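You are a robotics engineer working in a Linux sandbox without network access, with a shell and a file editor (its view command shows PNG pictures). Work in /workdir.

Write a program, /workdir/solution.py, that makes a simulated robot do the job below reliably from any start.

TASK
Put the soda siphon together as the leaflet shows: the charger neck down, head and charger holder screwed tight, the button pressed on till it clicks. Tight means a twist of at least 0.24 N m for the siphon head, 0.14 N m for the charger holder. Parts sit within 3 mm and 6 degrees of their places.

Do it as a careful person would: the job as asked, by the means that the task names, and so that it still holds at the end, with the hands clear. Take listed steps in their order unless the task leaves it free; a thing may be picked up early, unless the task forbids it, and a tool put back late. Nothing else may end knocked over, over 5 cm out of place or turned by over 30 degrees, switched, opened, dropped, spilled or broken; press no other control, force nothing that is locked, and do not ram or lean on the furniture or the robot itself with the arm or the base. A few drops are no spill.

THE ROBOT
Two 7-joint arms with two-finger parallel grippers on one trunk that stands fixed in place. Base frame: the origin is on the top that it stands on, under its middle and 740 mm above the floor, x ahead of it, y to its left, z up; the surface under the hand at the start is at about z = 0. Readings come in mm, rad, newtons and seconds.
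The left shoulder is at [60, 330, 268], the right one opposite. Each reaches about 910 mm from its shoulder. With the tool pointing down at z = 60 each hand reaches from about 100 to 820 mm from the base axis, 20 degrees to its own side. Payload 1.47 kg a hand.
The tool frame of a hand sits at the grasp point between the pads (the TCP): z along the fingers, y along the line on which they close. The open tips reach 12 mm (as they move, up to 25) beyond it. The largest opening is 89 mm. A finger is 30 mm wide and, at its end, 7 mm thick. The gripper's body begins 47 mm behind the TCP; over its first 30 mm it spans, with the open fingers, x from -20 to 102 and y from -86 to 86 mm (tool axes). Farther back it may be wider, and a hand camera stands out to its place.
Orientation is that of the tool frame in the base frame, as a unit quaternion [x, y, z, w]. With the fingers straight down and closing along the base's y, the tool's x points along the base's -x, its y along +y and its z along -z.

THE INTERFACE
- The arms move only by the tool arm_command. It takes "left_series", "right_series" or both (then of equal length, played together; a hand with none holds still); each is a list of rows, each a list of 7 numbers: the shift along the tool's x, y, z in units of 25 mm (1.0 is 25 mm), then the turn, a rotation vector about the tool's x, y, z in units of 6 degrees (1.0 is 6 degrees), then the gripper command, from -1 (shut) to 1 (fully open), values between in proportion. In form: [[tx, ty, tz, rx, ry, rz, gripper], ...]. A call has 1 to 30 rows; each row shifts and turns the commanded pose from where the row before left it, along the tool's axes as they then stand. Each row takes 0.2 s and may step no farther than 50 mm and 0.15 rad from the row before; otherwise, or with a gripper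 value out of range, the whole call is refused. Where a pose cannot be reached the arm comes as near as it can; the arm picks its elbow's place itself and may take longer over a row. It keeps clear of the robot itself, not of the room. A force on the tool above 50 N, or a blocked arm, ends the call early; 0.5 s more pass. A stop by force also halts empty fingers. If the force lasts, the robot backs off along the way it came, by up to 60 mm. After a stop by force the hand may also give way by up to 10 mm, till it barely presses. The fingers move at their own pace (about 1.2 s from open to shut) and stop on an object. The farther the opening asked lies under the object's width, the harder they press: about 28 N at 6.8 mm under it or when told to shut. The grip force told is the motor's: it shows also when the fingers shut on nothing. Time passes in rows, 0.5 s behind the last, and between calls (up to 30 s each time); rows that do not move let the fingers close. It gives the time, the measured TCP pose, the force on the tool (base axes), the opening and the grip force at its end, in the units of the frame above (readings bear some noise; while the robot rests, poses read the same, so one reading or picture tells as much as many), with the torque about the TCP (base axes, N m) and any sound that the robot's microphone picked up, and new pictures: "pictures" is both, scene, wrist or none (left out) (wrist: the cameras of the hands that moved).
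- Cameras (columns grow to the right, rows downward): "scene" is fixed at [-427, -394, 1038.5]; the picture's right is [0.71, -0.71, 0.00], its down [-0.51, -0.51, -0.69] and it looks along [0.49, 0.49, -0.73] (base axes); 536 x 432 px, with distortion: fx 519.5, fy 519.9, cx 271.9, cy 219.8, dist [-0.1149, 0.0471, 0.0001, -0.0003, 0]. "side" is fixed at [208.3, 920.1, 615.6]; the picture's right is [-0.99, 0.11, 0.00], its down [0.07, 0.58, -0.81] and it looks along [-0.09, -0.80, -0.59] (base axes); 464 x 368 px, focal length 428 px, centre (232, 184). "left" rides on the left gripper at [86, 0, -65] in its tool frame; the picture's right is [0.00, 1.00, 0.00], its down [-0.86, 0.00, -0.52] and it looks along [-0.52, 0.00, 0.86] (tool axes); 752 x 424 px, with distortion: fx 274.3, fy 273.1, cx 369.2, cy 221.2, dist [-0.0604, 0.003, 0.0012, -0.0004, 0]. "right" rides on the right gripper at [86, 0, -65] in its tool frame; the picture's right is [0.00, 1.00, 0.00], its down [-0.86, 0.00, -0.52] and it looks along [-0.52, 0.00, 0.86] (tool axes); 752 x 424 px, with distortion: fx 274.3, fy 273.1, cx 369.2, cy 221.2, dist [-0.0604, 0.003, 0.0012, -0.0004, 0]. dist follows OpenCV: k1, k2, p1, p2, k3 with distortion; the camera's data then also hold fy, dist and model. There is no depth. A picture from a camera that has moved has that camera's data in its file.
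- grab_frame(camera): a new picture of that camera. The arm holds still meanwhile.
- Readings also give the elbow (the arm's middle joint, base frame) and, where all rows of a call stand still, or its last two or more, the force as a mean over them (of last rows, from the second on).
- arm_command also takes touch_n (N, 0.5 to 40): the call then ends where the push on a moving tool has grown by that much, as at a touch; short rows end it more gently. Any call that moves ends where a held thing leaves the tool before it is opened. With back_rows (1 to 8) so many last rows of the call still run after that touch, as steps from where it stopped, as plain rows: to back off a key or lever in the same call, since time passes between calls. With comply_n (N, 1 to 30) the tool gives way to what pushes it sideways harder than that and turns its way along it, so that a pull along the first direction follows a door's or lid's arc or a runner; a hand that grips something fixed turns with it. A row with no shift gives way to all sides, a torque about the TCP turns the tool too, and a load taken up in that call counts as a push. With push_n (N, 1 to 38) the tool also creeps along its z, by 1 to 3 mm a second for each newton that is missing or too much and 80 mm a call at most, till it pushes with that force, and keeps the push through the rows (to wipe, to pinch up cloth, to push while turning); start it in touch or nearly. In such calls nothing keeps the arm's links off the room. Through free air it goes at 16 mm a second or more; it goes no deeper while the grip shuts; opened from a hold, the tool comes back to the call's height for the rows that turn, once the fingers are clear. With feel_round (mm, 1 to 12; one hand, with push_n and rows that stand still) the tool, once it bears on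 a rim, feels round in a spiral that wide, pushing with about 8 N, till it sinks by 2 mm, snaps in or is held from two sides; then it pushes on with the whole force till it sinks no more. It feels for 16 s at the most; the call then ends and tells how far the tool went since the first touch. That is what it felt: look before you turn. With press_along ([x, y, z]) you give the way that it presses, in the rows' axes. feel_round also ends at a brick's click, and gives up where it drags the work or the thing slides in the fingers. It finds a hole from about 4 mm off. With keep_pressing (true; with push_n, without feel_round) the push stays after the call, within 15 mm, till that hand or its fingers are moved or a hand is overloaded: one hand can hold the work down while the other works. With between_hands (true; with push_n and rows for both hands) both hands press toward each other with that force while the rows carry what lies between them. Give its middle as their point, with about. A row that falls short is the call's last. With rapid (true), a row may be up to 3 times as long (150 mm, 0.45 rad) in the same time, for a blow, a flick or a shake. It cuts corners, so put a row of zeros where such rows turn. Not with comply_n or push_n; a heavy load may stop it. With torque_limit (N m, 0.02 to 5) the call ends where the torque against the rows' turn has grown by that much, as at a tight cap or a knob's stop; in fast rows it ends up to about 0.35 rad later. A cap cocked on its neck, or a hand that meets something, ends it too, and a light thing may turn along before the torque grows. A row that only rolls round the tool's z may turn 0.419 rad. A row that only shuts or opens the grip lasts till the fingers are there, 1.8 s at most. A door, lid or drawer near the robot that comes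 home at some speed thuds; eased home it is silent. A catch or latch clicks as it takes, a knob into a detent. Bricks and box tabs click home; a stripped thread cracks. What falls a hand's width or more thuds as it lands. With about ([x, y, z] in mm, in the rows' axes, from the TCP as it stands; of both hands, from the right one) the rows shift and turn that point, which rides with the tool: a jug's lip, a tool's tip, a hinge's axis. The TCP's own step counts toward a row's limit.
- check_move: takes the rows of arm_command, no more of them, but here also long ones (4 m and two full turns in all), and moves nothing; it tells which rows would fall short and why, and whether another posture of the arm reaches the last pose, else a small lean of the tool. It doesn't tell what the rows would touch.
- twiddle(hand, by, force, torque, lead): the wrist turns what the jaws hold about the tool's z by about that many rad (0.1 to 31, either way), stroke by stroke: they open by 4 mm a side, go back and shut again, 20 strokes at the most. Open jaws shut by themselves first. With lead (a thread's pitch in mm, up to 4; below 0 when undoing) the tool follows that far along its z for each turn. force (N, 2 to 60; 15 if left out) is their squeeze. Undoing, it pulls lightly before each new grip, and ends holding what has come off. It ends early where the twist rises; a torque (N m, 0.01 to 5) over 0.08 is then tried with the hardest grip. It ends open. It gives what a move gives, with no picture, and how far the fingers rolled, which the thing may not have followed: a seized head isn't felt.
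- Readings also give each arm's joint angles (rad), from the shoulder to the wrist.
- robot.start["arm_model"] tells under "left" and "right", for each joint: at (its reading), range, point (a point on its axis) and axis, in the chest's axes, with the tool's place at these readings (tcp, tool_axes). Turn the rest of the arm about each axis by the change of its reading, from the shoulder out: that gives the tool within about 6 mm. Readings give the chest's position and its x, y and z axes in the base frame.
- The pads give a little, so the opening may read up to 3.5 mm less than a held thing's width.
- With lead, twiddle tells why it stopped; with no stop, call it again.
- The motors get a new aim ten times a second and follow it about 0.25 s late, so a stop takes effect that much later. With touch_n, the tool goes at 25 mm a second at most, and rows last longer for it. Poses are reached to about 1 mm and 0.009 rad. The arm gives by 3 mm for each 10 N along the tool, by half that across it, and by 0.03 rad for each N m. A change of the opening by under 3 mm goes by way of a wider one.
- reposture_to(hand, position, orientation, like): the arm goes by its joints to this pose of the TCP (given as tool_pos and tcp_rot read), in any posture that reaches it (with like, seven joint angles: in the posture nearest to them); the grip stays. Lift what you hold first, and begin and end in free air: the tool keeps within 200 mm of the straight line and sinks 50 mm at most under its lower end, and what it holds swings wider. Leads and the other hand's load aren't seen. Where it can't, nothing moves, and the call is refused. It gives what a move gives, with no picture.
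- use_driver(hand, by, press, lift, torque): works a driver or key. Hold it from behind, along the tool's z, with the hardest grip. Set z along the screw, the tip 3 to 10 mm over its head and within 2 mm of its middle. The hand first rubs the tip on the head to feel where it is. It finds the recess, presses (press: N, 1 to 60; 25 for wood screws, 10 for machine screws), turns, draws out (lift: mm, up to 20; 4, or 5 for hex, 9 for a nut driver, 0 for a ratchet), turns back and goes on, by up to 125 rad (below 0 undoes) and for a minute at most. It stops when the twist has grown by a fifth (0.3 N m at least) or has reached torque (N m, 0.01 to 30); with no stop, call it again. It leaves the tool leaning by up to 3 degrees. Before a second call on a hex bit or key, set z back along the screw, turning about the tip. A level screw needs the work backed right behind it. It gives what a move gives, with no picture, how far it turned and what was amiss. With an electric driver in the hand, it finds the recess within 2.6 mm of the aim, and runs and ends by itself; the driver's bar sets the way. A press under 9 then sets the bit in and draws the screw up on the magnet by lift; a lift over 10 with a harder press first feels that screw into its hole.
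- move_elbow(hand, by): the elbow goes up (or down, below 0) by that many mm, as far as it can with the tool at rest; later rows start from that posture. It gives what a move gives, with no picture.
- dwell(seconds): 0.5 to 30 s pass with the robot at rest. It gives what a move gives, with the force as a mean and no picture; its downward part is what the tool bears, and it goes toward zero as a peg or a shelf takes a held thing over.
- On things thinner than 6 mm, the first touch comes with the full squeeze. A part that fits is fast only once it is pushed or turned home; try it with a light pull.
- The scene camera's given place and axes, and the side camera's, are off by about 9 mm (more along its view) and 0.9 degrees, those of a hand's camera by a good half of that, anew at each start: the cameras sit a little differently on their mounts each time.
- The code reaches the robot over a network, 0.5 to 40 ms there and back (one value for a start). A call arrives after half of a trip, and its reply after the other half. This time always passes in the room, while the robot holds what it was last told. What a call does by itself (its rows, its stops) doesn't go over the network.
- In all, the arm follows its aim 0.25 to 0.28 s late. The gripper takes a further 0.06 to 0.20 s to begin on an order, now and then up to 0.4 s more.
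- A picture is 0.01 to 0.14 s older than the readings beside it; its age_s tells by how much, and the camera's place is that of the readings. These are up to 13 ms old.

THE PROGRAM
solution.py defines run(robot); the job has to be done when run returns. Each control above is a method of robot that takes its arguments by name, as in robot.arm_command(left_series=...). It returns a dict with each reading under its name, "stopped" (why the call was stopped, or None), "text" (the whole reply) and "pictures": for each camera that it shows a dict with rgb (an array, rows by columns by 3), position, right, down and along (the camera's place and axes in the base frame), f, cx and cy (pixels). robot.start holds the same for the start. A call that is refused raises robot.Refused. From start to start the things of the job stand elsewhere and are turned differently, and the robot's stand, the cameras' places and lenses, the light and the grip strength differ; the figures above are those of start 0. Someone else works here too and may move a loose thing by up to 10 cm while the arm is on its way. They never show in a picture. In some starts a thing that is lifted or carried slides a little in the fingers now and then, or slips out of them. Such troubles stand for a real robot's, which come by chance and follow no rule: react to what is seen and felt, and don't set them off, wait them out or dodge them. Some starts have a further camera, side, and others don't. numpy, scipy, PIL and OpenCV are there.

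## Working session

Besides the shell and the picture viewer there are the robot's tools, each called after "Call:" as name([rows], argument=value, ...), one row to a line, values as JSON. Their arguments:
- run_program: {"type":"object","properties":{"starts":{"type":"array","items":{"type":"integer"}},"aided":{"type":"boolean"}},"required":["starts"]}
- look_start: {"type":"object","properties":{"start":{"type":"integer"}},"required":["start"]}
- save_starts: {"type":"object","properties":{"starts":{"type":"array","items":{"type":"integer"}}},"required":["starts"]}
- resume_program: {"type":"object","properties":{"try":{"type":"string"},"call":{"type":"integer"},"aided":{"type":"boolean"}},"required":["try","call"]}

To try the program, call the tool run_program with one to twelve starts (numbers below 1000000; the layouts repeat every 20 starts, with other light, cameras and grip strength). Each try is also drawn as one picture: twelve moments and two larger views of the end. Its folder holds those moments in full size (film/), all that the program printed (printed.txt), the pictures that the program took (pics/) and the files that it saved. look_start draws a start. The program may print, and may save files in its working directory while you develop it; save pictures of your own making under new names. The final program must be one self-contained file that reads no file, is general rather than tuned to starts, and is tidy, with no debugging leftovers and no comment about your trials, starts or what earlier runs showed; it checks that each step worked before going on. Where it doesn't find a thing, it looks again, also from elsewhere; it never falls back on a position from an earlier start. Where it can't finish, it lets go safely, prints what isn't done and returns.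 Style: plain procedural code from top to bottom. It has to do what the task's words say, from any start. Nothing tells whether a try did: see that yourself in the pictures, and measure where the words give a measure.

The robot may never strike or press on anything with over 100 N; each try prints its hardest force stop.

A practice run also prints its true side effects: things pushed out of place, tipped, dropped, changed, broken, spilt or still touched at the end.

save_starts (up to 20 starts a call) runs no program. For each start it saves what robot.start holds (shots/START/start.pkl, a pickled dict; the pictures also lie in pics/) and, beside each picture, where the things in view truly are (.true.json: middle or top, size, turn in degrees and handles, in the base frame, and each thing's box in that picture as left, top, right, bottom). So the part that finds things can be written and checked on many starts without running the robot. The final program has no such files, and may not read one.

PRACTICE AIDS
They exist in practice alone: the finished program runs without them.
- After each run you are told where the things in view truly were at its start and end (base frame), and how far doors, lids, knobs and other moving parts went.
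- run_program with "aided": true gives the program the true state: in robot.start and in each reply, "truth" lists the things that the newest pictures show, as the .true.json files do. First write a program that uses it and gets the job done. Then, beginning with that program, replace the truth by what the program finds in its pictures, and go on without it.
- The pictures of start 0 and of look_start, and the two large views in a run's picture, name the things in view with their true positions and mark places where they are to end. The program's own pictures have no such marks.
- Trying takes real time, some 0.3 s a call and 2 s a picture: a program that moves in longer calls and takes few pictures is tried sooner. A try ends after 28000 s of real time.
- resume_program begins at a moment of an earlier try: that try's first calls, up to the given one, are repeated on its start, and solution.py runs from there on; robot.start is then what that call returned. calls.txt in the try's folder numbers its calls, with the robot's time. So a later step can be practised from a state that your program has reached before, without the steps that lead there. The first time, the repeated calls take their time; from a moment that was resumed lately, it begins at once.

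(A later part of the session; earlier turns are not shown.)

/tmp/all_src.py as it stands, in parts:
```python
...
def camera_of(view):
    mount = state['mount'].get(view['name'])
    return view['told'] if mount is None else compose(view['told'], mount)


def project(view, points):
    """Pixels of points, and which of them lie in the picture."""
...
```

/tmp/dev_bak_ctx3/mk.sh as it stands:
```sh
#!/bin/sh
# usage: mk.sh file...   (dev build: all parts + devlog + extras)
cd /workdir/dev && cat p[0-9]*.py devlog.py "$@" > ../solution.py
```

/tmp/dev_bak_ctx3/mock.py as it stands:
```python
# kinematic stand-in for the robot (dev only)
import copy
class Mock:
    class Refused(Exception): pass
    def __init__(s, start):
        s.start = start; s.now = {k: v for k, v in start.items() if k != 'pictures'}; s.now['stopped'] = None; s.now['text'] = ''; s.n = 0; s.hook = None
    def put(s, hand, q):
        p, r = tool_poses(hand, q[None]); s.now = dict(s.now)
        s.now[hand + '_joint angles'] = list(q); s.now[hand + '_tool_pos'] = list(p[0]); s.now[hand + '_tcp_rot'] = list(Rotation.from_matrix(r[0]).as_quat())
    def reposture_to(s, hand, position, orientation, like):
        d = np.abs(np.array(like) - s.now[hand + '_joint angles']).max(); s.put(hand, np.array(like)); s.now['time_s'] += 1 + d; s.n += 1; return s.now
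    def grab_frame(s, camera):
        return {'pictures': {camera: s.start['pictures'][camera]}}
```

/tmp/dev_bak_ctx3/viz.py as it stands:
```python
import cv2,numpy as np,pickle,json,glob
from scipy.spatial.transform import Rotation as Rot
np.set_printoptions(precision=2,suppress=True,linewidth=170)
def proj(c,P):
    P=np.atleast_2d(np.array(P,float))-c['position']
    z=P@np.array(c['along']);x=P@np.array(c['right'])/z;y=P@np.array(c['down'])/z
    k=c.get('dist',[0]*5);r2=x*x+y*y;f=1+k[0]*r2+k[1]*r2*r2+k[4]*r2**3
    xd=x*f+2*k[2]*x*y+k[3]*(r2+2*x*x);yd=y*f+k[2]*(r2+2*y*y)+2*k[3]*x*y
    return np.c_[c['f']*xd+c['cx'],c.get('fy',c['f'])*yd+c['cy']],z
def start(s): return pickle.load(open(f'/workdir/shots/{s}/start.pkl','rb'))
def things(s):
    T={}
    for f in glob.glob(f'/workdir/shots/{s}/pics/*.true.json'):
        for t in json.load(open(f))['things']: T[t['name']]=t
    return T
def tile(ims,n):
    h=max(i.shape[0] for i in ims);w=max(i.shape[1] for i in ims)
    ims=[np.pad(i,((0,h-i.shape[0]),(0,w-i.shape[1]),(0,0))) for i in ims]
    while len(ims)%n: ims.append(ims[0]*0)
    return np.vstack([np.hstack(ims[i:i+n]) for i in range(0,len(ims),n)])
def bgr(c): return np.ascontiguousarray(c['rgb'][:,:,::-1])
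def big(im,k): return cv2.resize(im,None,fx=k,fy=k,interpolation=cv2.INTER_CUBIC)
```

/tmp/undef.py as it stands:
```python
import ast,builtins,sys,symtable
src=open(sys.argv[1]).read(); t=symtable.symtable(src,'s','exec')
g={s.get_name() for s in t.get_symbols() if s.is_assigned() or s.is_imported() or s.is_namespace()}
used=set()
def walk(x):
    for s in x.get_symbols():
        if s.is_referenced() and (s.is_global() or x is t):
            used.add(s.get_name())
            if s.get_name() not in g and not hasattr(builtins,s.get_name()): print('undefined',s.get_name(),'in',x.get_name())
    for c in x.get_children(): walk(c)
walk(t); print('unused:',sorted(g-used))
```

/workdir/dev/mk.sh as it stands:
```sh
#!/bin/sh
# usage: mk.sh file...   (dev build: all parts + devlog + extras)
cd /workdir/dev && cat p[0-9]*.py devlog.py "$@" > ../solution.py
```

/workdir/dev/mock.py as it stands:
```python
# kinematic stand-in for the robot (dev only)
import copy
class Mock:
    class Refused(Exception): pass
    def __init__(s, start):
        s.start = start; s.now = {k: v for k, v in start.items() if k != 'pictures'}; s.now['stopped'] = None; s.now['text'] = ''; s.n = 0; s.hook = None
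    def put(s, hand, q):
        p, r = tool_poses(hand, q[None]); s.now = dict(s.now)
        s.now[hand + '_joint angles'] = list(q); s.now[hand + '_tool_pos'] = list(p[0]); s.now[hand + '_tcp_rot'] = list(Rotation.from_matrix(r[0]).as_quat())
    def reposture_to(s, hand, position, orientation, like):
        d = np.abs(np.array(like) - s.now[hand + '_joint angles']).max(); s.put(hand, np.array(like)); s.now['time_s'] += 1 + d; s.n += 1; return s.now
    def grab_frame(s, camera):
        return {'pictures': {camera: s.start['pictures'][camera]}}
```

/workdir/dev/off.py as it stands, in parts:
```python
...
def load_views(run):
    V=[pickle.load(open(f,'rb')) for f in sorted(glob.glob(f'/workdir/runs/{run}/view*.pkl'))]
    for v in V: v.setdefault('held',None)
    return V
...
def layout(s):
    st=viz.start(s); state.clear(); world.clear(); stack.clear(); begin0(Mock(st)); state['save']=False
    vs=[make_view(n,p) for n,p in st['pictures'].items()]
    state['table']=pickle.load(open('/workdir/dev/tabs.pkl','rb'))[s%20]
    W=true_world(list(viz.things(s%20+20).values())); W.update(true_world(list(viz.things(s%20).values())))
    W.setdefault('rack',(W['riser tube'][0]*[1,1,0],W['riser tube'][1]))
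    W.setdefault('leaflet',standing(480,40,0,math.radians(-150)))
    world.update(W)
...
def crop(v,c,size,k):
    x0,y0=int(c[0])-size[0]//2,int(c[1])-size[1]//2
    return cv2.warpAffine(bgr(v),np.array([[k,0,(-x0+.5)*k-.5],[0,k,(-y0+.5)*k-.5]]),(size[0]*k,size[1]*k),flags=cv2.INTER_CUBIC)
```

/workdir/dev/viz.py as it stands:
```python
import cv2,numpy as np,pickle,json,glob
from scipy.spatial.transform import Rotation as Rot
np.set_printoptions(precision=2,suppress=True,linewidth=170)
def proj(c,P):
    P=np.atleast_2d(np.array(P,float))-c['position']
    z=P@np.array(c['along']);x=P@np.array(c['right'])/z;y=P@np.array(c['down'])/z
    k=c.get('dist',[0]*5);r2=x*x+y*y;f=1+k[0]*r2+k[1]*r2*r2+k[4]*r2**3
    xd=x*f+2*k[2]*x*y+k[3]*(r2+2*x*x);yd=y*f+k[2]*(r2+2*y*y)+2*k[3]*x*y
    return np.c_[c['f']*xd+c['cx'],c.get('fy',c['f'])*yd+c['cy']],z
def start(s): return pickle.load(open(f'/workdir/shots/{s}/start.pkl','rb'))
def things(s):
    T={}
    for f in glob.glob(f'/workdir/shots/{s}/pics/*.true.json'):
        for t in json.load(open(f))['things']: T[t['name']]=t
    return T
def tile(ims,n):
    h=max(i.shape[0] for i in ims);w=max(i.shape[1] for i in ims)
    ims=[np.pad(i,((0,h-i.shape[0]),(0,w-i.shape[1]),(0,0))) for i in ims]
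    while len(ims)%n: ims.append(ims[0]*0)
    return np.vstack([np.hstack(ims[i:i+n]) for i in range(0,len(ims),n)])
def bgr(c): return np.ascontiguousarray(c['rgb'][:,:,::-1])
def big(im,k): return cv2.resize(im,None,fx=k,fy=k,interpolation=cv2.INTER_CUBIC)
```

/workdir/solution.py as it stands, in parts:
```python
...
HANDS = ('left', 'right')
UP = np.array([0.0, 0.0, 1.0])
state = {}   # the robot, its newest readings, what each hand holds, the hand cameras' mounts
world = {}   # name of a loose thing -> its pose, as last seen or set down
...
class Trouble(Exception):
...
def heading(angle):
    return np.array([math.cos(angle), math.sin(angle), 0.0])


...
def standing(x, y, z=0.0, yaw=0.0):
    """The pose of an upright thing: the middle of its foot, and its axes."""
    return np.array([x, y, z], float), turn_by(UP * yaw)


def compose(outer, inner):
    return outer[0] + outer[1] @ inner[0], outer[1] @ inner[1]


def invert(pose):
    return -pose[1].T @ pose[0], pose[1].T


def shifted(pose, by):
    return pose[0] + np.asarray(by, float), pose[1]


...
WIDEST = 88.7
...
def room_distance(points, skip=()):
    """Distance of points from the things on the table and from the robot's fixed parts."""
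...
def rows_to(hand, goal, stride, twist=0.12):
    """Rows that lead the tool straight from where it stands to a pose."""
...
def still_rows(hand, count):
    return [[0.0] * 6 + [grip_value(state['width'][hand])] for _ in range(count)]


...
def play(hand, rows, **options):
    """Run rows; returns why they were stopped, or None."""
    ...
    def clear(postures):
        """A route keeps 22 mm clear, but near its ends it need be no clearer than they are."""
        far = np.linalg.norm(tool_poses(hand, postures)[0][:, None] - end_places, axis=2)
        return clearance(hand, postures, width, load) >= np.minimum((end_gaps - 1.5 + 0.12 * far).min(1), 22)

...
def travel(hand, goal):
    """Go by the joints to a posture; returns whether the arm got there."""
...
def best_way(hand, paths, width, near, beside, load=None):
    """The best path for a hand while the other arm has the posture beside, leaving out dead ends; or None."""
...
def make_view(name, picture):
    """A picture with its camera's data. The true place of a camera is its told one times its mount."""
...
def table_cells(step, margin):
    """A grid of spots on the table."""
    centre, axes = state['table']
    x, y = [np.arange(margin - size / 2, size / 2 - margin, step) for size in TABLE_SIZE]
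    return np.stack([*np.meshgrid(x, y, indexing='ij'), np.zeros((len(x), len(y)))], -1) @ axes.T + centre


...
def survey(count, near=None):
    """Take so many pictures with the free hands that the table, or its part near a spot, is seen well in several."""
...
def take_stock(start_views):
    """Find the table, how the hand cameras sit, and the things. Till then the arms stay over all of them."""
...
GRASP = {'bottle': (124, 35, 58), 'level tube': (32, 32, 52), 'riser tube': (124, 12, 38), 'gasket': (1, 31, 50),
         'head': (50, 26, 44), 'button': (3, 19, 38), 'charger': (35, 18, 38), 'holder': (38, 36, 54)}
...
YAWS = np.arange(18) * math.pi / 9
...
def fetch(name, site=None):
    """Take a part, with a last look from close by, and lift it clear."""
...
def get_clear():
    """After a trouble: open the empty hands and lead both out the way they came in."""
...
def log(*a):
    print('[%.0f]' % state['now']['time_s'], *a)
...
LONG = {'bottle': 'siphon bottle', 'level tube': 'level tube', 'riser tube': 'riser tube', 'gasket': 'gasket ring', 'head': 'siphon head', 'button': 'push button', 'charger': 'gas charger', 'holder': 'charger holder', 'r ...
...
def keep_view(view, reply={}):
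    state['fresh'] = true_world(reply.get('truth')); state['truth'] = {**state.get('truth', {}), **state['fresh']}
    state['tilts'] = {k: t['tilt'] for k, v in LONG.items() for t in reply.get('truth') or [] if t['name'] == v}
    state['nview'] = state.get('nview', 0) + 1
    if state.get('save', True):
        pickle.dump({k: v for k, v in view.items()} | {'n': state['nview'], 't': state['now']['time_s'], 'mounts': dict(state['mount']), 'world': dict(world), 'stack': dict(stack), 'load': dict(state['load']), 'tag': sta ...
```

```bash
cd /workdir
cat > dev/x_drop.py <<'E'

def run(robot):
    for known in (state, world, stack):
        known.clear()
    state.update({'robot': robot, 'now': robot.start, 'dice': np.random.default_rng(0), 'mount': {}, 'heard': '',
                  'width': dict.fromkeys(HANDS, WIDEST), 'load': dict.fromkeys(HANDS), 'last seen': {}, 'dead ends': [],
                  'trail': {hand: [] for hand in HANDS}, 'way back': {hand: [] for hand in HANDS}})
    views = [make_view(name, picture) for name, picture in robot.start['pictures'].items()]
    [keep_view(view, robot.start) for view in views]
    take_stock(views)
    dice = np.random.default_rng(int(abs(world['bottle'][0][0]) * 10))
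    used = []
    for name in ('head', 'holder', 'riser tube', 'charger', 'level tube', 'button', 'gasket'):
        try:
            hand = fetch(name)
            spots = table_cells(20, 130).reshape(-1, 3)
            spots = spots[(room_distance(spots + UP * 30) > 100) & (room_distance(spots + UP * 200) > 100) & (np.linalg.norm(spots - [250, 0, 0], axis=1) < 520)]
            for spot in dice.permutation(spots)[:40]:
                if any(np.linalg.norm(spot - u) < 110 for u in used): continue
                h, d = dice.uniform(70, 200), heading(dice.uniform(0, 6.3))
                paths = [[shifted(compose(standing(*spot[:2], h, yaw), invert(state['load'][hand][1])), k * d) for k in (-50, 30)] for yaw in YAWS]
                way = best_way(hand, paths, GRASP[name][2], (), None, state['load'][hand])
                if way and way['rating'] > 15 and travel(hand, way['postures'][0]): break
            used.append(spot)
            state['load'][hand] = None
            rows = rows_to(hand, way['path'][1], 20)
            for r in rows[1:]: r[6] = 1.0
            state['width'][hand] = WIDEST
            play(hand, rows + still_rows(hand, 12))
            r = robot.grab_frame(camera='scene')
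            log('dropped', name, spot, 'h %.0f' % h, [(t['centre'], t['tilt'], t['yaw'], t['foot_top_z']) for t in r['truth'] if t['name'] == LONG[name]])
        except Trouble as trouble:
            print('Trouble', trouble); get_clear()
    state['tag'] = 'dropped'
    survey(14)
    for spot in used[:4]:
        state['tag'] = 'near'
        survey(3, spot)
E
sh dev/mk.sh x_drop.py; python /tmp/undef.py solution.py
```

```text
unused: ['begin0', 'dump', 'run', 'show', 'time']
```

Call:
run_program(starts=[20,21,23,25,27,34], aided=true)

```text
start 20: the program ran to its end; ended at 405 s after 233 calls; force stops 0; side effects: none; picture: runs/023_start20/film.png
truly, at the start (base frame, mm): siphon bottle middle [349.0, 228.0, 70.0], turned -102.0 degrees; level tube middle [99.0, 508.0, 21.0], turned 43.0 degrees; riser tube middle [205.0, 430.0, 74.0], turned -88.0 degrees; gasket ring middle [154.0, -135.0, 4.0], turned 97.0 degrees; gas charger middle [225.0, 93.0, 32.0], turned 134.0 degrees; siphon head middle [124.0, 40.0, 35.0], turned -14.0 degrees; push button middle [242.0, 266.0, 8.0], turned -56.0 degrees; charger holder middle [221.0, -6.0, 36.0], turned -15.0 degrees; soda siphon leaflet middle [513.0, 91.0, 133.0], turned -94.0 degrees
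truly, at the end (base frame, mm): siphon bottle middle [349.0, 228.0, 70.0], turned -102.0 degrees; level tube middle [273.0, 201.0, 15.0], turned -48.0 degrees; riser tube middle [225.0, 13.0, 9.0], turned 124.0 degrees; gasket ring middle [164.0, -98.0, 4.0], turned 114.0 degrees; gas charger middle [573.0, -211.0, 9.0], turned 126.0 degrees; siphon head middle [776.0, -392.0, 39.0], turned -53.0 degrees; push button middle [258.0, -244.0, 8.0], turned 159.0 degrees; charger holder middle [334.0, -207.0, 36.0], turned 178.0 degrees; tube holder middle [205.0, 430.0, 38.0], turned -88.0 degrees
0.0, 72.0])]
[133] plan_grasp riser tube left rating 26 [-0.61 -1.15 -0.    2.77 -0.    1.53  2.54] tool z [ 0.  0. -1.]
[141]   look riser tube [204.52 429.98   6.  ] 0.70 off truth [-0.48 -0.02  0.  ] true tilt 0 
[146]   shut on riser tube 12.1 27.7 [-1.2  0.3 -0.2]
[157]   call left [207.7  -4.6 251.1] F [ 1.   0.6 -0.5] Tz -0.01 w 88.7 0.0  ['heard: thud, thud']
[157] dropped riser tube [182.5 -22.5   0. ] h 102 [([225.0, 13.0, 9.0], 86, 124.0, [-14.0, 32.0])]
[157] plan_grasp charger right rating 36 [ 1.2   0.08 -0.    2.25  0.    0.81 -1.94] tool z [ 0.  0. -1.]
[172]   look charger [224.19  93.31   0.  ] 0.72 off truth [-0.81  0.31  0.  ] true tilt 0 
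[177]   shut on charger 17.5 27.4 [-0.4  0.5  0.2]
[190]   call right [ 591.1 -213.6  242.9] F [-0.3  0.5 -0.3] Tz 0.05 w 88.7 0.0  ['heard: thud']
[190] dropped charger [ 562.5 -222.5    0. ] h 184 [([573.0, -211.0, 9.0], 90, 126.0, [-1.0, 19.0])]
[190] plan_grasp level tube left rating 25 [-1.37 -0.72 -0.    2.91  0.01  1.2   0.02] tool z [-0.04 -0.24 -0.97]
[197]   look level tube [ 99.02 508.1    0.  ] 0.75 off truth [0.02 0.1  0.  ] true tilt 0 
[202]   shut on level tube 32.5 28.4 [0.  0.9 0.2]
[213]   call left [262.5 114.4 200. ] F [-0.5 -0.8  0.3] Tz 0.0 w 88.8 0.1  ['heard: thud']
[213] dropped level tube [242.5 137.5   0. ] h 140 [([273.0, 201.0, 15.0], 81, -48.0, [-11.0, 40.0])]
[213] plan_grasp button right rating 18 [ 1.28  0.65  0.    1.51 -0.    0.99 -1.87] tool z [ 0.  0. -1.]
[230]   look button [239.74 266.51   0.  ] 0.74 off truth [-2.26  0.51  0.  ] true tilt 0 
[235]   shut on button 18.6 27.7 [-0.6 -0.1 -0.4]
[248]   call right [ 413.6 -371.1  167.5] F [ 0.5 -0.8  0. ] Tz 0.0 w 88.7 0.0  ['heard: thud']
[248] dropped button [ 402.5 -342.5    0. ] h 139 [([258.0, -244.0, 8.0], 0, 159.0, [0.0, 15.0])]
[248] plan_grasp gasket left rating 36 [ 1.37  0.2  -0.    2.2   0.    0.74 -1.77] tool z [ 0.  0. -1.]
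[258]   POSTURE differs [ 0.65  0.03  0.01  1.99  0.07  1.18 -0.93] [ 0.29  0.03  0.37  1.99  0.06  1.18 -0.92]
[260]   look gasket [ 154.56 -135.14    0.  ] 0.84 off truth [ 0.56 -0.14  0.  ] true tilt 0 
[266]   shut on gasket 31.6 27.9 [ 0.2  0.2 -1. ]
[271]   call left [171.6 -33.7 181.5] F [ 0.  -0.5  0.5] Tz -0.03 w 0.0 22.8 stopped (left hand): the held thing left the tool; the commanded pose is now the measured  ['heard: thud']
Trouble the gasket left the fingers
[354]   POSTURE differs [ 1.18  0.02  0.    1.69 -0.06  1.31  1.14] [ 0.74  0.02  0.44  1.7  -0.06  1.3   1.15]

start 21: the program ran to its end; ended at 337 s after 207 calls; force stops 0; side effects: none; picture: runs/023_start21/film.png
truly, at the start (base frame, mm): siphon bottle middle [222.0, -381.0, 70.0], turned -95.0 degrees; level tube middle [179.0, 280.0, 21.0], turned -108.0 degrees; riser tube middle [114.0, 131.0, 74.0], turned -85.0 degrees; gasket ring middle [177.0, -507.0, 4.0], turned 84.0 degrees; gas charger middle [252.0, 239.0, 32.0], turned 33.0 degrees; siphon head middle [383.0, -376.0, 35.0], turned 27.0 degrees; push button middle [164.0, -142.0, 8.0], turned 124.0 degrees; charger holder middle [224.0, -190.0, 36.0], turned -172.0 degrees; soda siphon leaflet middle [519.0, -11.0, 133.0], turned -88.0 degrees
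truly, at the end (base frame, mm): siphon bottle middle [222.0, -381.0, 70.0], turned -95.0 degrees; level tube middle [467.0, 318.0, 15.0], turned -37.0 degrees; riser tube middle [357.0, -86.0, 9.0], turned 51.0 degrees; gasket ring middle [174.0, -593.0, 4.0], turned 84.0 degrees; gas charger middle [271.0, 227.0, 9.0], turned 56.0 degrees; siphon head middle [306.0, -131.0, 18.0], turned -34.0 degrees; push button middle [105.0, 249.0, 9.0], turned 5.0 degrees; charger holder middle [441.0, -388.0, 18.0], turned -46.0 degrees
7 -387.53   -0.  ] 0.77 off truth [-0.73  0.95 -0.  ] yaw -0 true tilt 0 
[71]   shut on head 26.3 27.6 [0.4 0.2 0.4]
[83] dropped head [292.99  54.95   0.  ] h 92 [([306.0, -131.0, 18.0], 90, -34.0, [-21.0, 57.0])]
[83] plan_grasp holder right rating 22 [ 1.17 -0.97 -0.52  2.99 -0.48  1.11  1.44] tool z [ 0.  0. -1.]
[86]   look holder [ 223.03 -190.03    0.  ] 0.66 off truth [-0.97 -0.03  0.  ] true tilt 0 
[91]   shut on holder 35.1 27.9 [-0.6  0.2 -0.2]
[103]   call right [ 484.7 -414.7  217.4] F [-0.3 -0.2  0.3] Tz 0.02 w 88.4 0.2  ['heard: thud']
[103] dropped holder [ 469.14 -386.61    0.  ] h 154 [([441.0, -388.0, 18.0], 90, -46.0, [-7.0, 43.0])]
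[103] plan_grasp riser tube right rating 32 [ 1.45 -0.03  0.    2.01  0.    1.16 -2.39] tool z [ 0.  0. -1.]
[110]   look riser tube [113.48 132.03   6.  ] 0.70 off truth [-0.52  1.03  0.  ] true tilt 0 
[116]   shut on riser tube 12.2 28.2 [0.4 0.1 3.6]
[129]   call right [320.5 -92.5 283.8] F [-0.2  0.6  0.7] Tz 0.0 w 88.9 0.1  ['heard: thud, thud']
[129] dropped riser tube [311.94 -65.22   0.  ] h 136 [([357.0, -86.0, 9.0], 86, 51.0, [-11.0, 29.0])]
[129] plan_grasp charger right rating 36 [ 1.25  0.53 -0.    1.6   0.    1.01 -2.25] tool z [ 0.  0. -1.]
[136]   look charger [251.94 240.58   0.  ] 0.75 off truth [-0.06  1.58  0.  ] true tilt 0 
[141]   shut on charger 17.7 27.8 [ 0.  -0.5  0.2]
Trouble the charger left the fingers
[144] plan_grasp level tube right rating 22 [1.09 0.69 0.03 1.49 0.84 1.23 1.05] tool z [-0.67  0.25 -0.7 ]
[154]   look level tube [177.57 279.88   0.  ] 0.66 off truth [-1.43 -0.12  0.  ] true tilt 0 
[158]   shut on level tube 32.1 27.9 [ 0.6 -0.5  0. ]
[166]   call right [440.1 236.7 127.7] F [-0.6 -0.9 -0.2] Tz 0.01 w 0.0 22.8 stopped (right hand): the held thing left the tool; the commanded pose is now the measured 
Trouble the level tube left the fingers
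[167] plan_grasp button right rating 21 [ 1.52 -0.87 -0.58  3.05 -0.54  0.95  2.5 ] tool z [ 0.  0. -1.]
[174]   look button [ 162.82 -141.88    0.  ] 0.79 off truth [-1.18  0.12  0.  ] true tilt 0 
[179]   shut on button 18.6 27.9 [0.2 0.7 0.5]
[191] dropped button [295.09 294.94   0.  ] h 72 [([105.0, 249.0, 9.0], 89, 5.0, [-2.0, 20.0])]
[191] plan_grasp gasket right rating 20 [-0.55 -0.89 -0.58  3.06 -0.55  0.95 -0.25] tool z [ 0.  0. -1.]
[198]   look gasket [ 176.42 -507.12    0.  ] 0.72 off truth [-0.58 -0.12  0.  ] true tilt 0 
[202]   shut on gasket 0.0 19.8 [-0.1 -0.7  0.3]
Trouble the fingers missed the gasket

start 23: the program ran to its end; ended at 383 s after 232 calls; force stops 0; side effects: none; picture: runs/023_start23/film.png
truly, at the start (base frame, mm): siphon bottle middle [283.0, -324.0, 70.0], turned -170.0 degrees; level tube middle [147.0, -112.0, 21.0], turned 42.0 degrees; riser tube middle [187.0, 161.0, 74.0], turned -92.0 degrees; gasket ring middle [233.0, -230.0, 4.0], turned 110.0 degrees; gas charger middle [11.0, 122.0, 32.0], turned -91.0 degrees; siphon head middle [178.0, -361.0, 35.0], turned -75.0 degrees; push button middle [264.0, -126.0, 8.0], turned 26.0 degrees; charger holder middle [95.0, -513.0, 36.0], turned -93.0 degrees; soda siphon leaflet middle [518.0, -237.0, 133.0], turned -69.0 degrees
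truly, at the end (base frame, mm): siphon bottle middle [283.0, -324.0, 70.0], turned -170.0 degrees; level tube middle [236.0, -79.0, 21.0], turned 165.0 degrees; riser tube middle [374.0, -559.0, 9.0], turned 42.0 degrees; gasket ring middle [586.0, 255.0, 4.0], turned 113.0 degrees; gas charger middle [204.0, -533.0, 9.0], turned -22.0 degrees; siphon head middle [178.0, -361.0, 35.0], turned -75.0 degrees; push button middle [448.0, 107.0, 8.0], turned 32.0 degrees; charger holder middle [380.0, 233.0, 36.0], turned -170.0 degrees
83   0.  ] h 159 [([380.0, 233.0, 36.0], 0, -170.0, [0.0, 72.0])]
[125] plan_grasp riser tube right rating 26 [ 1.32  0.11  0.    1.84 -0.    1.19  1.32] tool z [ 0.  0. -1.]
[134]   look riser tube [186.18 159.78   6.  ] 0.63 off truth [-0.82 -1.22  0.  ] true tilt 0 
[139]   shut on riser tube 12.4 27.9 [-0.2  0.5  0. ]
[150]   call right [ 365.1 -518.6  329.7] F [-0.4  0.   0. ] Tz -0.01 w 88.7 0.1  ['heard: thud, thud']
[150] dropped riser tube [ 346.83 -494.49    0.  ] h 180 [([374.0, -559.0, 9.0], 86, 42.0, [-11.0, 30.0])]
[150] plan_grasp charger right rating 33 [ 0.61  0.18  1.09  2.24 -0.21  0.83  0.09] tool z [ 0.  0. -1.]
[158]   look charger [ 12.   120.41   0.  ] 0.71 off truth [ 1.   -1.59  0.  ] true tilt 0 
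[163]   shut on charger 17.7 27.1 [-0.5  0.   0.1]
[174]   call right [ 208.2 -545.4  257.1] F [ 0.8  0.1 -0.2] Tz 0.02 w 88.9 0.1  ['heard: thud']
[174] dropped charger [ 207.01 -515.71    0.  ] h 198 [([204.0, -533.0, 9.0], 90, -22.0, [-2.0, 20.0])]
[174] plan_grasp level tube left rating 36 [ 1.38  0.08 -0.    2.27 -0.    0.8  -1.77] tool z [ 0.  0. -1.]
[184]   look level tube [ 148.33 -111.36    0.  ] 0.82 off truth [1.33 0.64 0.  ] true tilt 0 
[190]   shut on level tube 33.0 28.0 [0.2 0.1 0.5]
[198] dropped level tube [163.17 -76.08   0.  ] h 92 [([236.0, -79.0, 21.0], 180, 165.0, [0.0, 41.0])]
[198] plan_grasp button right rating 33 [ 0.78 -0.4  -0.    2.85 -0.    0.69 -2.36] tool z [ 0.  0. -1.]
[210]   look button [ 264.76 -126.27    0.  ] 0.76 off truth [ 0.76 -0.27  0.  ] true tilt 0 
[215]   shut on button 18.9 28.0 [ 0.6 -0.2  0.5]
[226]   call right [491.  103.3 167.6] F [-0.3  0.4  0.5] Tz -0.01 w 88.1 0.1  ['heard: thud']
[226] dropped button [461.59 106.53   0.  ] h 140 [([448.0, 107.0, 8.0], 0, 32.0, [0.0, 15.0])]
[226] plan_grasp gasket left rating 26 [ 1.27  0.53  0.    1.71 -0.    0.9   1.27] tool z [ 0.  0. -1.]
[241]   look gasket [ 231.63 -230.      0.  ] 0.79 off truth [-1.37  0.    0.  ] true tilt 0 
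[246]   shut on gasket 31.5 28.2 [ 0.6  0.  -0.5]
[256]   call left [584.2 236.1 210.5] F [0. 1. 1.] Tz 0.0 w 88.3 0.0  ['heard: thud']
[256] dropped gasket [580.19 267.57   0.  ] h 184 [([586.0, 255.0, 4.0], 0, 113.0, [0.0, 8.0])]
[281] no route left [-1.1  -0.45  0.    1.95  0.    1.65 -0.6 ]
[285]   POSTURE differs [ 2.11 -0.93  0.28  1.92  0.03  1.63 -1.44] [ 2.58 -0.85  0.16  1.92 -0.24  1.67 -1.15]
[369]   POSTURE differs [ 1.29  0.02  0.    1.63 -0.06  1.45  2.1 ] [ 0.85  0.02  0.44  1.63 -0.07  1.45  2.1 ]

start 25: the program ran to its end; ended at 341 s after 215 calls; force stops 0; side effects: none; picture: runs/023_start25/film.png
truly, at the start (base frame, mm): siphon bottle middle [287.0, -189.0, 70.0], turned -56.0 degrees; level tube middle [248.0, -106.0, 21.0], turned -43.0 degrees; riser tube middle [174.0, 153.0, 74.0], turned -118.0 degrees; gasket ring middle [307.0, -485.0, 4.0], turned -83.0 degrees; gas charger middle [118.0, -116.0, 32.0], turned 2.0 degrees; siphon head middle [203.0, -440.0, 35.0], turned 33.0 degrees; push button middle [193.0, -254.0, 8.0], turned 3.0 degrees; charger holder middle [177.0, -314.0, 36.0], turned -52.0 degrees; soda siphon leaflet middle [536.0, -245.0, 133.0], turned -100.0 degrees
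truly, at the end (base frame, mm): siphon bottle middle [287.0, -189.0, 70.0], turned -56.0 degrees; level tube middle [557.0, 461.0, 21.0], turned 179.0 degrees; riser tube middle [448.0, 168.0, 9.0], turned -2.0 degrees; gasket ring middle [383.0, 230.0, 4.0], turned -6.0 degrees; gas charger middle [499.0, 239.0, 9.0], turned -144.0 degrees; siphon head middle [230.0, -353.0, 35.0], turned 46.0 degrees; push button middle [240.0, 334.0, 8.0], turned 23.0 degrees; charger holder middle [635.0, 93.0, 18.0], turned -148.0 degrees
z [-0.48  0.   -0.88]
[83]   look holder [ 174.91 -313.91    0.  ] 0.64 off truth [-2.09  0.09  0.  ] true tilt 0 
[88]   shut on holder 35.8 28.2 [ 0.6 -0.2  0.2]
[99]   call right [631.   93.9 169.6] F [-0.2  0.  -0.2] Tz 0.02 w 88.5 0.1  ['heard: thud']
[99] dropped holder [619.72 121.7    0.  ] h 103 [([635.0, 93.0, 18.0], 90, -148.0, [-4.0, 40.0])]
[99] plan_grasp riser tube right rating 30 [ 1.34  0.07  0.    1.89 -0.    1.18  0.29] tool z [ 0.  0. -1.]
[106]   look riser tube [173.05 152.26   6.  ] 0.78 off truth [-0.95 -0.74  0.  ] true tilt 0 
[111]   shut on riser tube 12.1 27.8 [-0.7 -0.3  3. ]
[121]   call right [467.9  84.4 301.3] F [-0.4 -0.1 -0.4] Tz 0.01 w 88.7 0.0  ['heard: thud, thud']
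[121] dropped riser tube [439.05  84.85   0.  ] h 153 [([448.0, 168.0, 9.0], 86, -2.0, [-11.0, 29.0])]
[121] plan_grasp charger left rating 36 [ 1.44  0.07  0.    2.26 -0.    0.81 -1.7 ] tool z [ 0.  0. -1.]
[136]   look charger [ 117.77 -115.85    0.  ] 0.76 off truth [-0.23  0.15  0.  ] true tilt 0 
[142]   shut on charger 18.0 27.6 [-0.1  0.   1.4]
[153]   call left [526.3 229.3 191.3] F [-0.5 -0.7  1. ] Tz -0.01 w 88.4 0.1  ['heard: thud']
[153] dropped charger [501.83 243.78   0.  ] h 130 [([499.0, 239.0, 9.0], 90, -144.0, [-3.0, 22.0])]
[153] plan_grasp level tube left rating 34 [ 1.17  0.15  0.    2.17 -0.    0.82 -2.33] tool z [ 0.  0. -1.]
[159]   look level tube [ 247.54 -105.79    0.  ] 0.82 off truth [-0.46  0.21  0.  ] true tilt 0 
[164]   shut on level tube 32.8 27.9 [1.1 0.1 0.1]
[176]   call left [392.7 394.8 217. ] F [-0.6 -0.3  0.1] Tz -0.01 w 88.7 0.0  ['heard: thud']
[176] dropped level tube [403.94 365.51   0.  ] h 160 [([557.0, 461.0, 21.0], 180, 179.0, [0.0, 41.0])]
[176] plan_grasp button left rating 16 [1.18 0.87 0.03 1.14 0.35 1.49 0.76] tool z [-0.45  0.16 -0.88]
[186]   look button [ 194.   -254.07    0.  ] 0.82 off truth [ 1.   -0.07  0.  ] true tilt 0 
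[190]   shut on button 18.8 27.8 [ 0.5  0.1 -0.4]
[201] dropped button [263.61 347.95   0.  ] h 98 [([240.0, 334.0, 8.0], 0, 23.0, [0.0, 15.0])]
[201] plan_grasp gasket right rating 33 [-0.56 -0.39  0.    2.84  0.    0.68  2.23] tool z [ 0.  0. -1.]
[212]   look gasket [ 306.51 -484.02    0.  ] 0.82 off truth [-0.49  0.98  0.  ] true tilt 0 
[217]   shut on gasket 32.2 28.1 [-0.3 -0.4 -0.3]
[229]   call right [358.6 207.1 183.3] F [-0.4 -0.5  0.1] Tz -0.02 w 88.7 0.1  ['heard: thud']
[229] dropped gasket [381.5  225.88   0.  ] h 156 [([383.0, 230.0, 4.0], 180, -6.0, [0.0, 8.0])]

start 27: the program ran to its end; ended at 361 s after 214 calls; force stops 0; side effects: siphon cover was dropped, not set down; siphon head was dropped, not set down; picture: runs/023_start27/film.png
truly, at the start (base frame, mm): siphon bottle middle [165.0, -130.0, 70.0], turned 137.0 degrees; level tube middle [269.0, -97.0, 21.0], turned 78.0 degrees; riser tube middle [197.0, 96.0, 74.0], turned -85.0 degrees; gasket ring middle [304.0, -600.0, 4.0], turned 104.0 degrees; gas charger middle [414.0, 10.0, 32.0], turned -60.0 degrees; siphon head middle [301.0, -260.0, 35.0], turned -114.0 degrees; push button middle [176.0, -598.0, 8.0], turned -55.0 degrees; charger holder middle [207.0, -330.0, 36.0], turned 57.0 degrees; soda siphon leaflet middle [493.0, -284.0, 133.0], turned -88.0 degrees; tube holder middle [197.0, 96.0, 38.0], turned -85.0 degrees
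truly, at the end (base frame, mm): siphon bottle middle [165.0, -130.0, 70.0], turned 137.0 degrees; level tube middle [492.0, 145.0, 14.0], turned 69.0 degrees; riser tube middle [195.0, -338.0, 9.0], turned 147.0 degrees; gasket ring middle [467.0, 177.0, 4.0], turned -85.0 degrees; gas charger middle [641.0, 176.0, 9.0], turned -138.0 degrees; siphon head middle [462.0, -97.0, 20.0], turned -73.0 degrees; push button middle [88.0, -382.0, 8.0], turned 43.0 degrees; charger holder middle [343.0, 226.0, 18.0], turned -74.0 degrees
 ] true tilt 0 
[103]   shut on holder 35.4 25.8 [-0.2 -1.2  0.6]
[113]   call right [341.1 234.6 199.6] F [ 1.1 -0.2 -0.5] Tz 0.01 w 89.0 0.1  ['heard: thud']
[113] dropped holder [369.56 234.28   0.  ] h 137 [([343.0, 226.0, 18.0], 90, -74.0, [-5.0, 41.0])]
[113] plan_grasp riser tube right rating 36 [ 1.26 -0.09 -0.    2.07 -0.    1.15 -1.88] tool z [ 0.  0. -1.]
[122]   look riser tube [197.22  98.18   6.  ] 0.70 off truth [0.22 2.18 0.  ] true tilt 0 
[128]   shut on riser tube 11.9 25.7 [-0.6 -3.9  2.6]
[137]   call right [ 219.6 -294.7  302. ] F [-0.5 -0.8  0.6] Tz -0.03 w 88.3 0.2  ['heard: thud, thud']
[137] dropped riser tube [ 225.2  -264.48    0.  ] h 155 [([195.0, -338.0, 9.0], 86, 147.0, [-13.0, 31.0])]
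[137] plan_grasp charger left rating 36 [ 0.73  0.15  0.    2.16 -0.    0.83 -1.36] tool z [ 0.  0. -1.]
[147]   look charger [414.13  10.5    0.  ] 0.76 off truth [0.13 0.5  0.  ] true tilt 0 
[151]   shut on charger 18.1 25.7 [-0.4 -0.5  0.4]
[160]   call left [631.6 195.5 177.6] F [-0.4  0.2  0.5] Tz -0.01 w 88.9 0.1  ['heard: thud, thud']
[160] dropped charger [649.02 171.84   0.  ] h 119 [([641.0, 176.0, 9.0], 90, -138.0, [-4.0, 22.0])]
[160] plan_grasp level tube left rating 36 [ 1.11  0.15  0.    2.17 -0.    0.82  1.46] tool z [ 0.  0. -1.]
[168]   look level tube [269.17 -97.46   0.  ] 0.74 off truth [ 0.17 -0.46  0.  ] true tilt 0 
[173]   shut on level tube 32.1 25.8 [-0.3  0.1  0. ]
[182]   call left [319.4  68.4 237.9] F [0.3 0.1 0.3] Tz -0.01 w 89.0 0.0  ['heard: thud']
[182] dropped level tube [347.99  54.47   0.  ] h 182 [([470.0, 131.0, 15.0], 81, -19.0, [-8.0, 37.0])]
[182] plan_grasp button right rating 33 [-1.16 -0.39  0.    2.84  0.    0.69  1.64] tool z [ 0.  0. -1.]
[191]   look button [ 177.98 -596.68    0.  ] 0.79 off truth [1.98 1.32 0.  ] true tilt 0 
[196]   shut on button 18.8 26.0 [0.6 0.2 0.3]
[207]   call right [ 174.8 -476.3  218.6] F [ 0.   0.1 -0.7] Tz 0.0 w 88.6 0.1  ['heard: thud']
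[207] dropped button [ 163.11 -503.94    0.  ] h 192 [([88.0, -382.0, 8.0], 0, 43.0, [0.0, 15.0])]
[207] plan_grasp gasket right rating 36 [-0.83 -0.12 -0.    2.6  -0.    0.66  2.31] tool z [ 0.  0. -1.]
[215]   look gasket [ 305.36 -599.21    0.  ] 0.83 off truth [1.36 0.79 0.  ] true tilt 0 
[219]   shut on gasket 32.0 25.5 [ 0.4 -0.7 -0.2]
[233]   call right [398.7 136.3 176.9] F [-0.3  0.1  0.3] Tz -0.04 w 88.6 0.1  ['heard: thud']
[233] dropped gasket [428.68 133.76   0.  ] h 148 [([467.0, 177.0, 4.0], 0, -85.0, [0.0, 8.0])]

start 34: the program ran to its end; ended at 337 s after 207 calls; force stops 0; side effects: none; picture: runs/023_start34/film.png
truly, at the start (base frame, mm): siphon bottle middle [128.0, -173.0, 70.0], turned 62.0 degrees; level tube middle [58.0, 178.0, 21.0], turned 74.0 degrees; riser tube middle [182.0, 90.0, 74.0], turned -121.0 degrees; gasket ring middle [379.0, -382.0, 4.0], turned -8.0 degrees; gas charger middle [379.0, 202.0, 32.0], turned 134.0 degrees; siphon head middle [313.0, -292.0, 35.0], turned -35.0 degrees; push button middle [298.0, -137.0, 8.0], turned 93.0 degrees; charger holder middle [204.0, -401.0, 36.0], turned -19.0 degrees; soda siphon leaflet middle [548.0, -63.0, 133.0], turned -109.0 degrees; tube holder middle [182.0, 90.0, 38.0], turned -121.0 degrees
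truly, at the end (base frame, mm): siphon bottle middle [128.0, -173.0, 70.0], turned 62.0 degrees; level tube middle [383.0, 308.0, 15.0], turned 47.0 degrees; riser tube middle [483.0, -444.0, 9.0], turned -16.0 degrees; gasket ring middle [379.0, -382.0, 4.0], turned -8.0 degrees; gas charger middle [197.0, -308.0, 9.0], turned -76.0 degrees; siphon head middle [270.0, 109.0, 23.0], turned 72.0 degrees; push button middle [408.0, -401.0, 8.0], turned 127.0 degrees; charger holder middle [114.0, -554.0, 18.0], turned -4.0 degrees
 0 
[106]   shut on holder 35.3 25.5 [ 0.6  0.3 -0.1]
[114]   call right [  86.6 -473.   169.6] F [-0.4  0.2 -0.7] Tz -0.04 w 88.8 0.1  ['heard: thud']
[114] dropped holder [ 103.15 -498.42    0.  ] h 108 [([114.0, -554.0, 18.0], 90, -4.0, [-4.0, 40.0])]
[114] plan_grasp riser tube right rating 34 [ 1.29 -0.12 -0.    2.11 -0.    1.15 -1.85] tool z [ 0.  0. -1.]
[122]   look riser tube [182.44  89.99   6.  ] 0.70 off truth [ 0.44 -0.01  0.  ] true tilt 0 
[129]   shut on riser tube 12.0 26.0 [ 1.1 -0.3 -0.2]
[144]   call right [ 502.1 -411.3  337.7] F [ 0.2  0.5 -0.8] Tz -0.01 w 89.0 0.1  ['heard: thud, thud']
[144] dropped riser tube [ 504.19 -381.91    0.  ] h 186 [([483.0, -444.0, 9.0], 86, -16.0, [-9.0, 28.0])]
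[144] plan_grasp charger right rating 36 [ 1.03  0.6  -0.    1.49  0.    1.05 -2.11] tool z [ 0.  0. -1.]
[152]   look charger [380.32 201.89   0.  ] 0.76 off truth [ 1.32 -0.11  0.  ] true tilt 0 
[158]   shut on charger 17.6 26.3 [-0.5 -1.1  0.3]
[168]   call right [ 199.2 -310.9  235.6] F [0.  0.9 0.4] Tz -0.01 w 88.4 0.1  ['heard: thud']
[168] dropped charger [ 224.9  -299.47    0.  ] h 176 [([197.0, -308.0, 9.0], 90, -76.0, [-4.0, 22.0])]
[168] plan_grasp level tube right rating 32 [ 1.56  0.14 -0.02  2.25  0.25  0.56  2.39] tool z [-0.12  0.21 -0.97]
[174]   look level tube [ 57.78 178.1    0.  ] 0.70 off truth [-0.22  0.1   0.  ] true tilt 0 
[180]   shut on level tube 32.8 25.6 [0.3 0.5 0.5]
[191]   call right [449.  301.9 163.4] F [0.4 0.  0. ] Tz -0.03 w 88.4 0.1  ['heard: thud']
[191] dropped level tube [429.95 278.76   0.  ] h 104 [([383.0, 308.0, 15.0], 81, 47.0, [-8.0, 37.0])]
[191] plan_grasp button right rating 35 [ 0.68 -0.33 -0.    2.79 -0.    0.68 -2.46] tool z [ 0.  0. -1.]
[200]   look button [ 297.97 -136.93    0.  ] 0.78 off truth [-0.03  0.07  0.  ] true tilt 0 
[205]   shut on button 18.8 25.7 [ 0.6 -0.2  0.3]
[216]   call right [ 380.9 -526.9  118.6] F [ 0.4  0.  -1. ] Tz 0.01 w 88.8 0.1  ['heard: thud']
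[216] dropped button [ 363.14 -500.69    0.  ] h 89 [([407.0, -401.0, 8.0], 180, 127.0, [0.0, 15.0])]
[216] plan_grasp gasket right rating 34 [-0.16 -0.26  0.    2.74  0.    0.66  2.63] tool z [ 0.  0. -1.]
[221]   look gasket [ 379.23 -382.34    0.  ] 0.78 off truth [ 0.23 -0.34  0.  ] true tilt 0 
[225]   call right [ 380.  -381.4   38. ] F [-0.3  0.   1. ] Tz -0.01 w 49.9 0.0 stopped in row 7 (right hand): the force on the tool changed by as much as was asked; the  
Trouble the fingers touched something by the gasket
```

```bash
cd /workdir; for s in 20 21 23 25 27 34; do echo == $s; grep -A3 "plan_grasp head" runs/023_start$s/printed.txt | cut -c1-170| tail -3; grep "dropped head\|Trouble" runs/023_start$s/printed.txt | cut -c1-170; done; tail -5 runs/023_start34/calls.txt | cut -c1-200; grep -n "22[1-5]\.[0-9]" runs/023_start34/calls.txt | cut -c1-260 | head
```

```text
== 20
[84]   look head [99.36 47.66  0.  ] 0.70 off truth [2.05 1.01 0.  ] yaw -0 true tilt 0 
[91]   shut on head 25.6 27.9 [-0.1  1.2  0.5]
[104]   call right [ 667.7 -317.3  177.3] F [ 0.2 -0.7  0.1] Tz -0.02 w 88.2 0.0  ['heard: thud']
[104] dropped head [ 642.5 -302.5    0. ] h 102 [([776.0, -392.0, 39.0], 90, -53.0, [-9.0, 88.0])]
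Trouble the gasket left the fingers
== 21
[66]   look head [ 357.77 -387.53   -0.  ] 0.77 off truth [-0.73  0.95 -0.  ] yaw -0 true tilt 0 
[71]   shut on head 26.3 27.6 [0.4 0.2 0.4]
[83] dropped head [292.99  54.95   0.  ] h 92 [([306.0, -131.0, 18.0], 90, -34.0, [-21.0, 57.0])]
[83] dropped head [292.99  54.95   0.  ] h 92 [([306.0, -131.0, 18.0], 90, -34.0, [-21.0, 57.0])]
Trouble the charger left the fingers
Trouble the level tube left the fingers
Trouble the fingers missed the gasket
== 23
[93]   look head [ 169.03 -334.48    0.  ] 0.66 off truth [-1.85 -0.05  0.  ] yaw -1 true tilt 0 
[95]   call right [ 172.4 -337.1  107.8] F [-0.2 -0.8 -0.2] Tz 0.02 w 43.5 0.0  ["right hand out of reach, approached as far as the arm can: row 2 (row 2: the arm would m
[96]   shut on head 0.0 17.9 [ 0.  -0.2 -0.2]
Trouble the fingers missed the head
== 25
[71]   look head [ 179.01 -454.81    0.  ] 0.71 off truth [-0.93  0.17  0.  ] yaw 1 true tilt 0 
[76]   shut on head 0.0 17.9 [-0.8 -0.5 -0.6]
Trouble the fingers missed the head
Trouble the fingers missed the head
== 27
[73]   look head [ 311.79 -235.69    0.  ] 0.75 off truth [-0.4  -0.81  0.  ] yaw -0 true tilt 0 
[79]   shut on head 26.1 25.9 [ 0.2  0.7 -0.2]
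[89]   call left [556.7  79.1 234.8] F [ 0.  -0.2 -0.1] Tz -0.01 w 88.6 0.1  ['heard: thud']
[89] dropped head [528.16  72.89   0.  ] h 161 [([462.0, -97.0, 20.0], 92, -73.0, [-20.0, 60.0])]
== 34
[81]   look head [ 291.03 -276.89    0.  ] 0.73 off truth [ 0.56 -0.66  0.  ] yaw -0 true tilt 0 
[86]   shut on head 25.3 25.9 [-0.1 -0.5  0.6]
[94]   call right [353.8  15.5 212.3] F [ 0.1 -0.2 -0.7] Tz 0.0 w 89.0 0.1  ['heard: thud']
[94] dropped head [327.51  -0.36   0.  ] h 137 [([270.0, 109.0, 23.0], 139, 72.0, [-39.0, 84.0])]
Trouble the fingers touched something by the gasket
203 331.6 s grab_frame
204 333.6 s reposture_to
205 333.6 s grab_frame
206 335.1 s reposture_to
207 337.2 s reposture_to
123:123 221.3 s reposture_to
124:124 221.3 s grab_frame
125:125 222.7 s arm_command
126:126 223.4 s arm_command
127:127 225.4 s arm_command
```

```bash
cd /workdir; grep -B3 -A1 "out of reach" runs/023_start23/printed.txt | cut -c1-420; cat > /tmp/t35.py <<'E'
exec(open('/workdir/dev/off.py').read())
R=['023_start%d'%s for s in (20,21,23,25,27,34)]
def last_truth(V):
    T={}
    for v in V:
        if v['tag'] in('dropped','near'):
            for t in v['raw truth'] or []:
                for k,w in LONG.items():
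                    if t['name']==w: T[k]=t
    return T
if __name__=='__main__':
  ims=[]
  for run,name in [(R[0],'head'),(R[5],'head'),(R[1],'head'),(R[4],'head'),(R[0],'riser tube'),(R[4],'riser tube')]:
    V=load_views(run); T=last_truth(V); layout(0); state['mount']=V[-1]['mounts']; c=np.array(T[name]['centre']); print(T[name])
    vs=sorted([v for v in V if v['tag'] in('dropped','near') and project(v,c)[1]],key=lambda v:np.linalg.norm(camera_of(v)[0]-c))[:4]
    ims+=[crop(v,project(v,c)[0],(110,90),4) for v in vs]+[np.zeros((9,9,3),np.uint8)]*(4-len(vs))
  cv2.imwrite('/workdir/v/a.png',cv2.resize(tile(ims,4),None,fx=.75,fy=.75,interpolation=cv2.INTER_AREA))
E
python /tmp/t35.py | cut -c1-200
```

```text
[72] found riser tube [187.13 161.69   6.  ] 0.53 off [0.13 0.69 0.  ]
[72] plan_grasp head right rating 14 [-0.3  -0.83 -0.04  2.92  0.11  1.53  0.26] tool z [-0.39  0.28 -0.88]
[93]   look head [ 169.03 -334.48    0.  ] 0.66 off truth [-1.85 -0.05  0.  ] yaw -1 true tilt 0 
[95]   call right [ 172.4 -337.1  107.8] F [-0.2 -0.8 -0.2] Tz 0.02 w 43.5 0.0  ["right hand out of reach, approached as far as the arm can: row 2 (row 2: the arm would meet the robot's body; short by 4.0 mm and 0.0 rad)"]
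[96]   shut on head 0.0 17.9 [ 0.  -0.2 -0.2]
{'name': 'siphon head', 'centre': [776.0, -392.0, 39.0], 'size': [106.0, 51.0, 70.0], 'yaw': -53.0, 'tilt': 90, 'foot_top_z': [-9.0, 88.0]}
{'name': 'siphon head', 'centre': [270.0, 109.0, 23.0], 'size': [106.0, 51.0, 70.0], 'yaw': 72.0, 'tilt': 139, 'foot_top_z': [-39.0, 84.0]}
{'name': 'siphon head', 'centre': [306.0, -131.0, 18.0], 'size': [106.0, 51.0, 70.0], 'yaw': -34.0, 'tilt': 90, 'foot_top_z': [-21.0, 57.0]}
{'name': 'siphon head', 'centre': [462.0, -97.0, 20.0], 'size': [106.0, 51.0, 70.0], 'yaw': -73.0, 'tilt': 92, 'foot_top_z': [-20.0, 60.0]}
{'name': 'riser tube', 'centre': [225.0, 13.0, 9.0], 'size': [26.0, 26.0, 136.0], 'yaw': 124.0, 'tilt': 86, 'foot_top_z': [-14.0, 32.0]}
{'name': 'riser tube', 'centre': [195.0, -338.0, 9.0], 'size': [26.0, 26.0, 136.0], 'yaw': 147.0, 'tilt': 86, 'foot_top_z': [-13.0, 31.0]}
```

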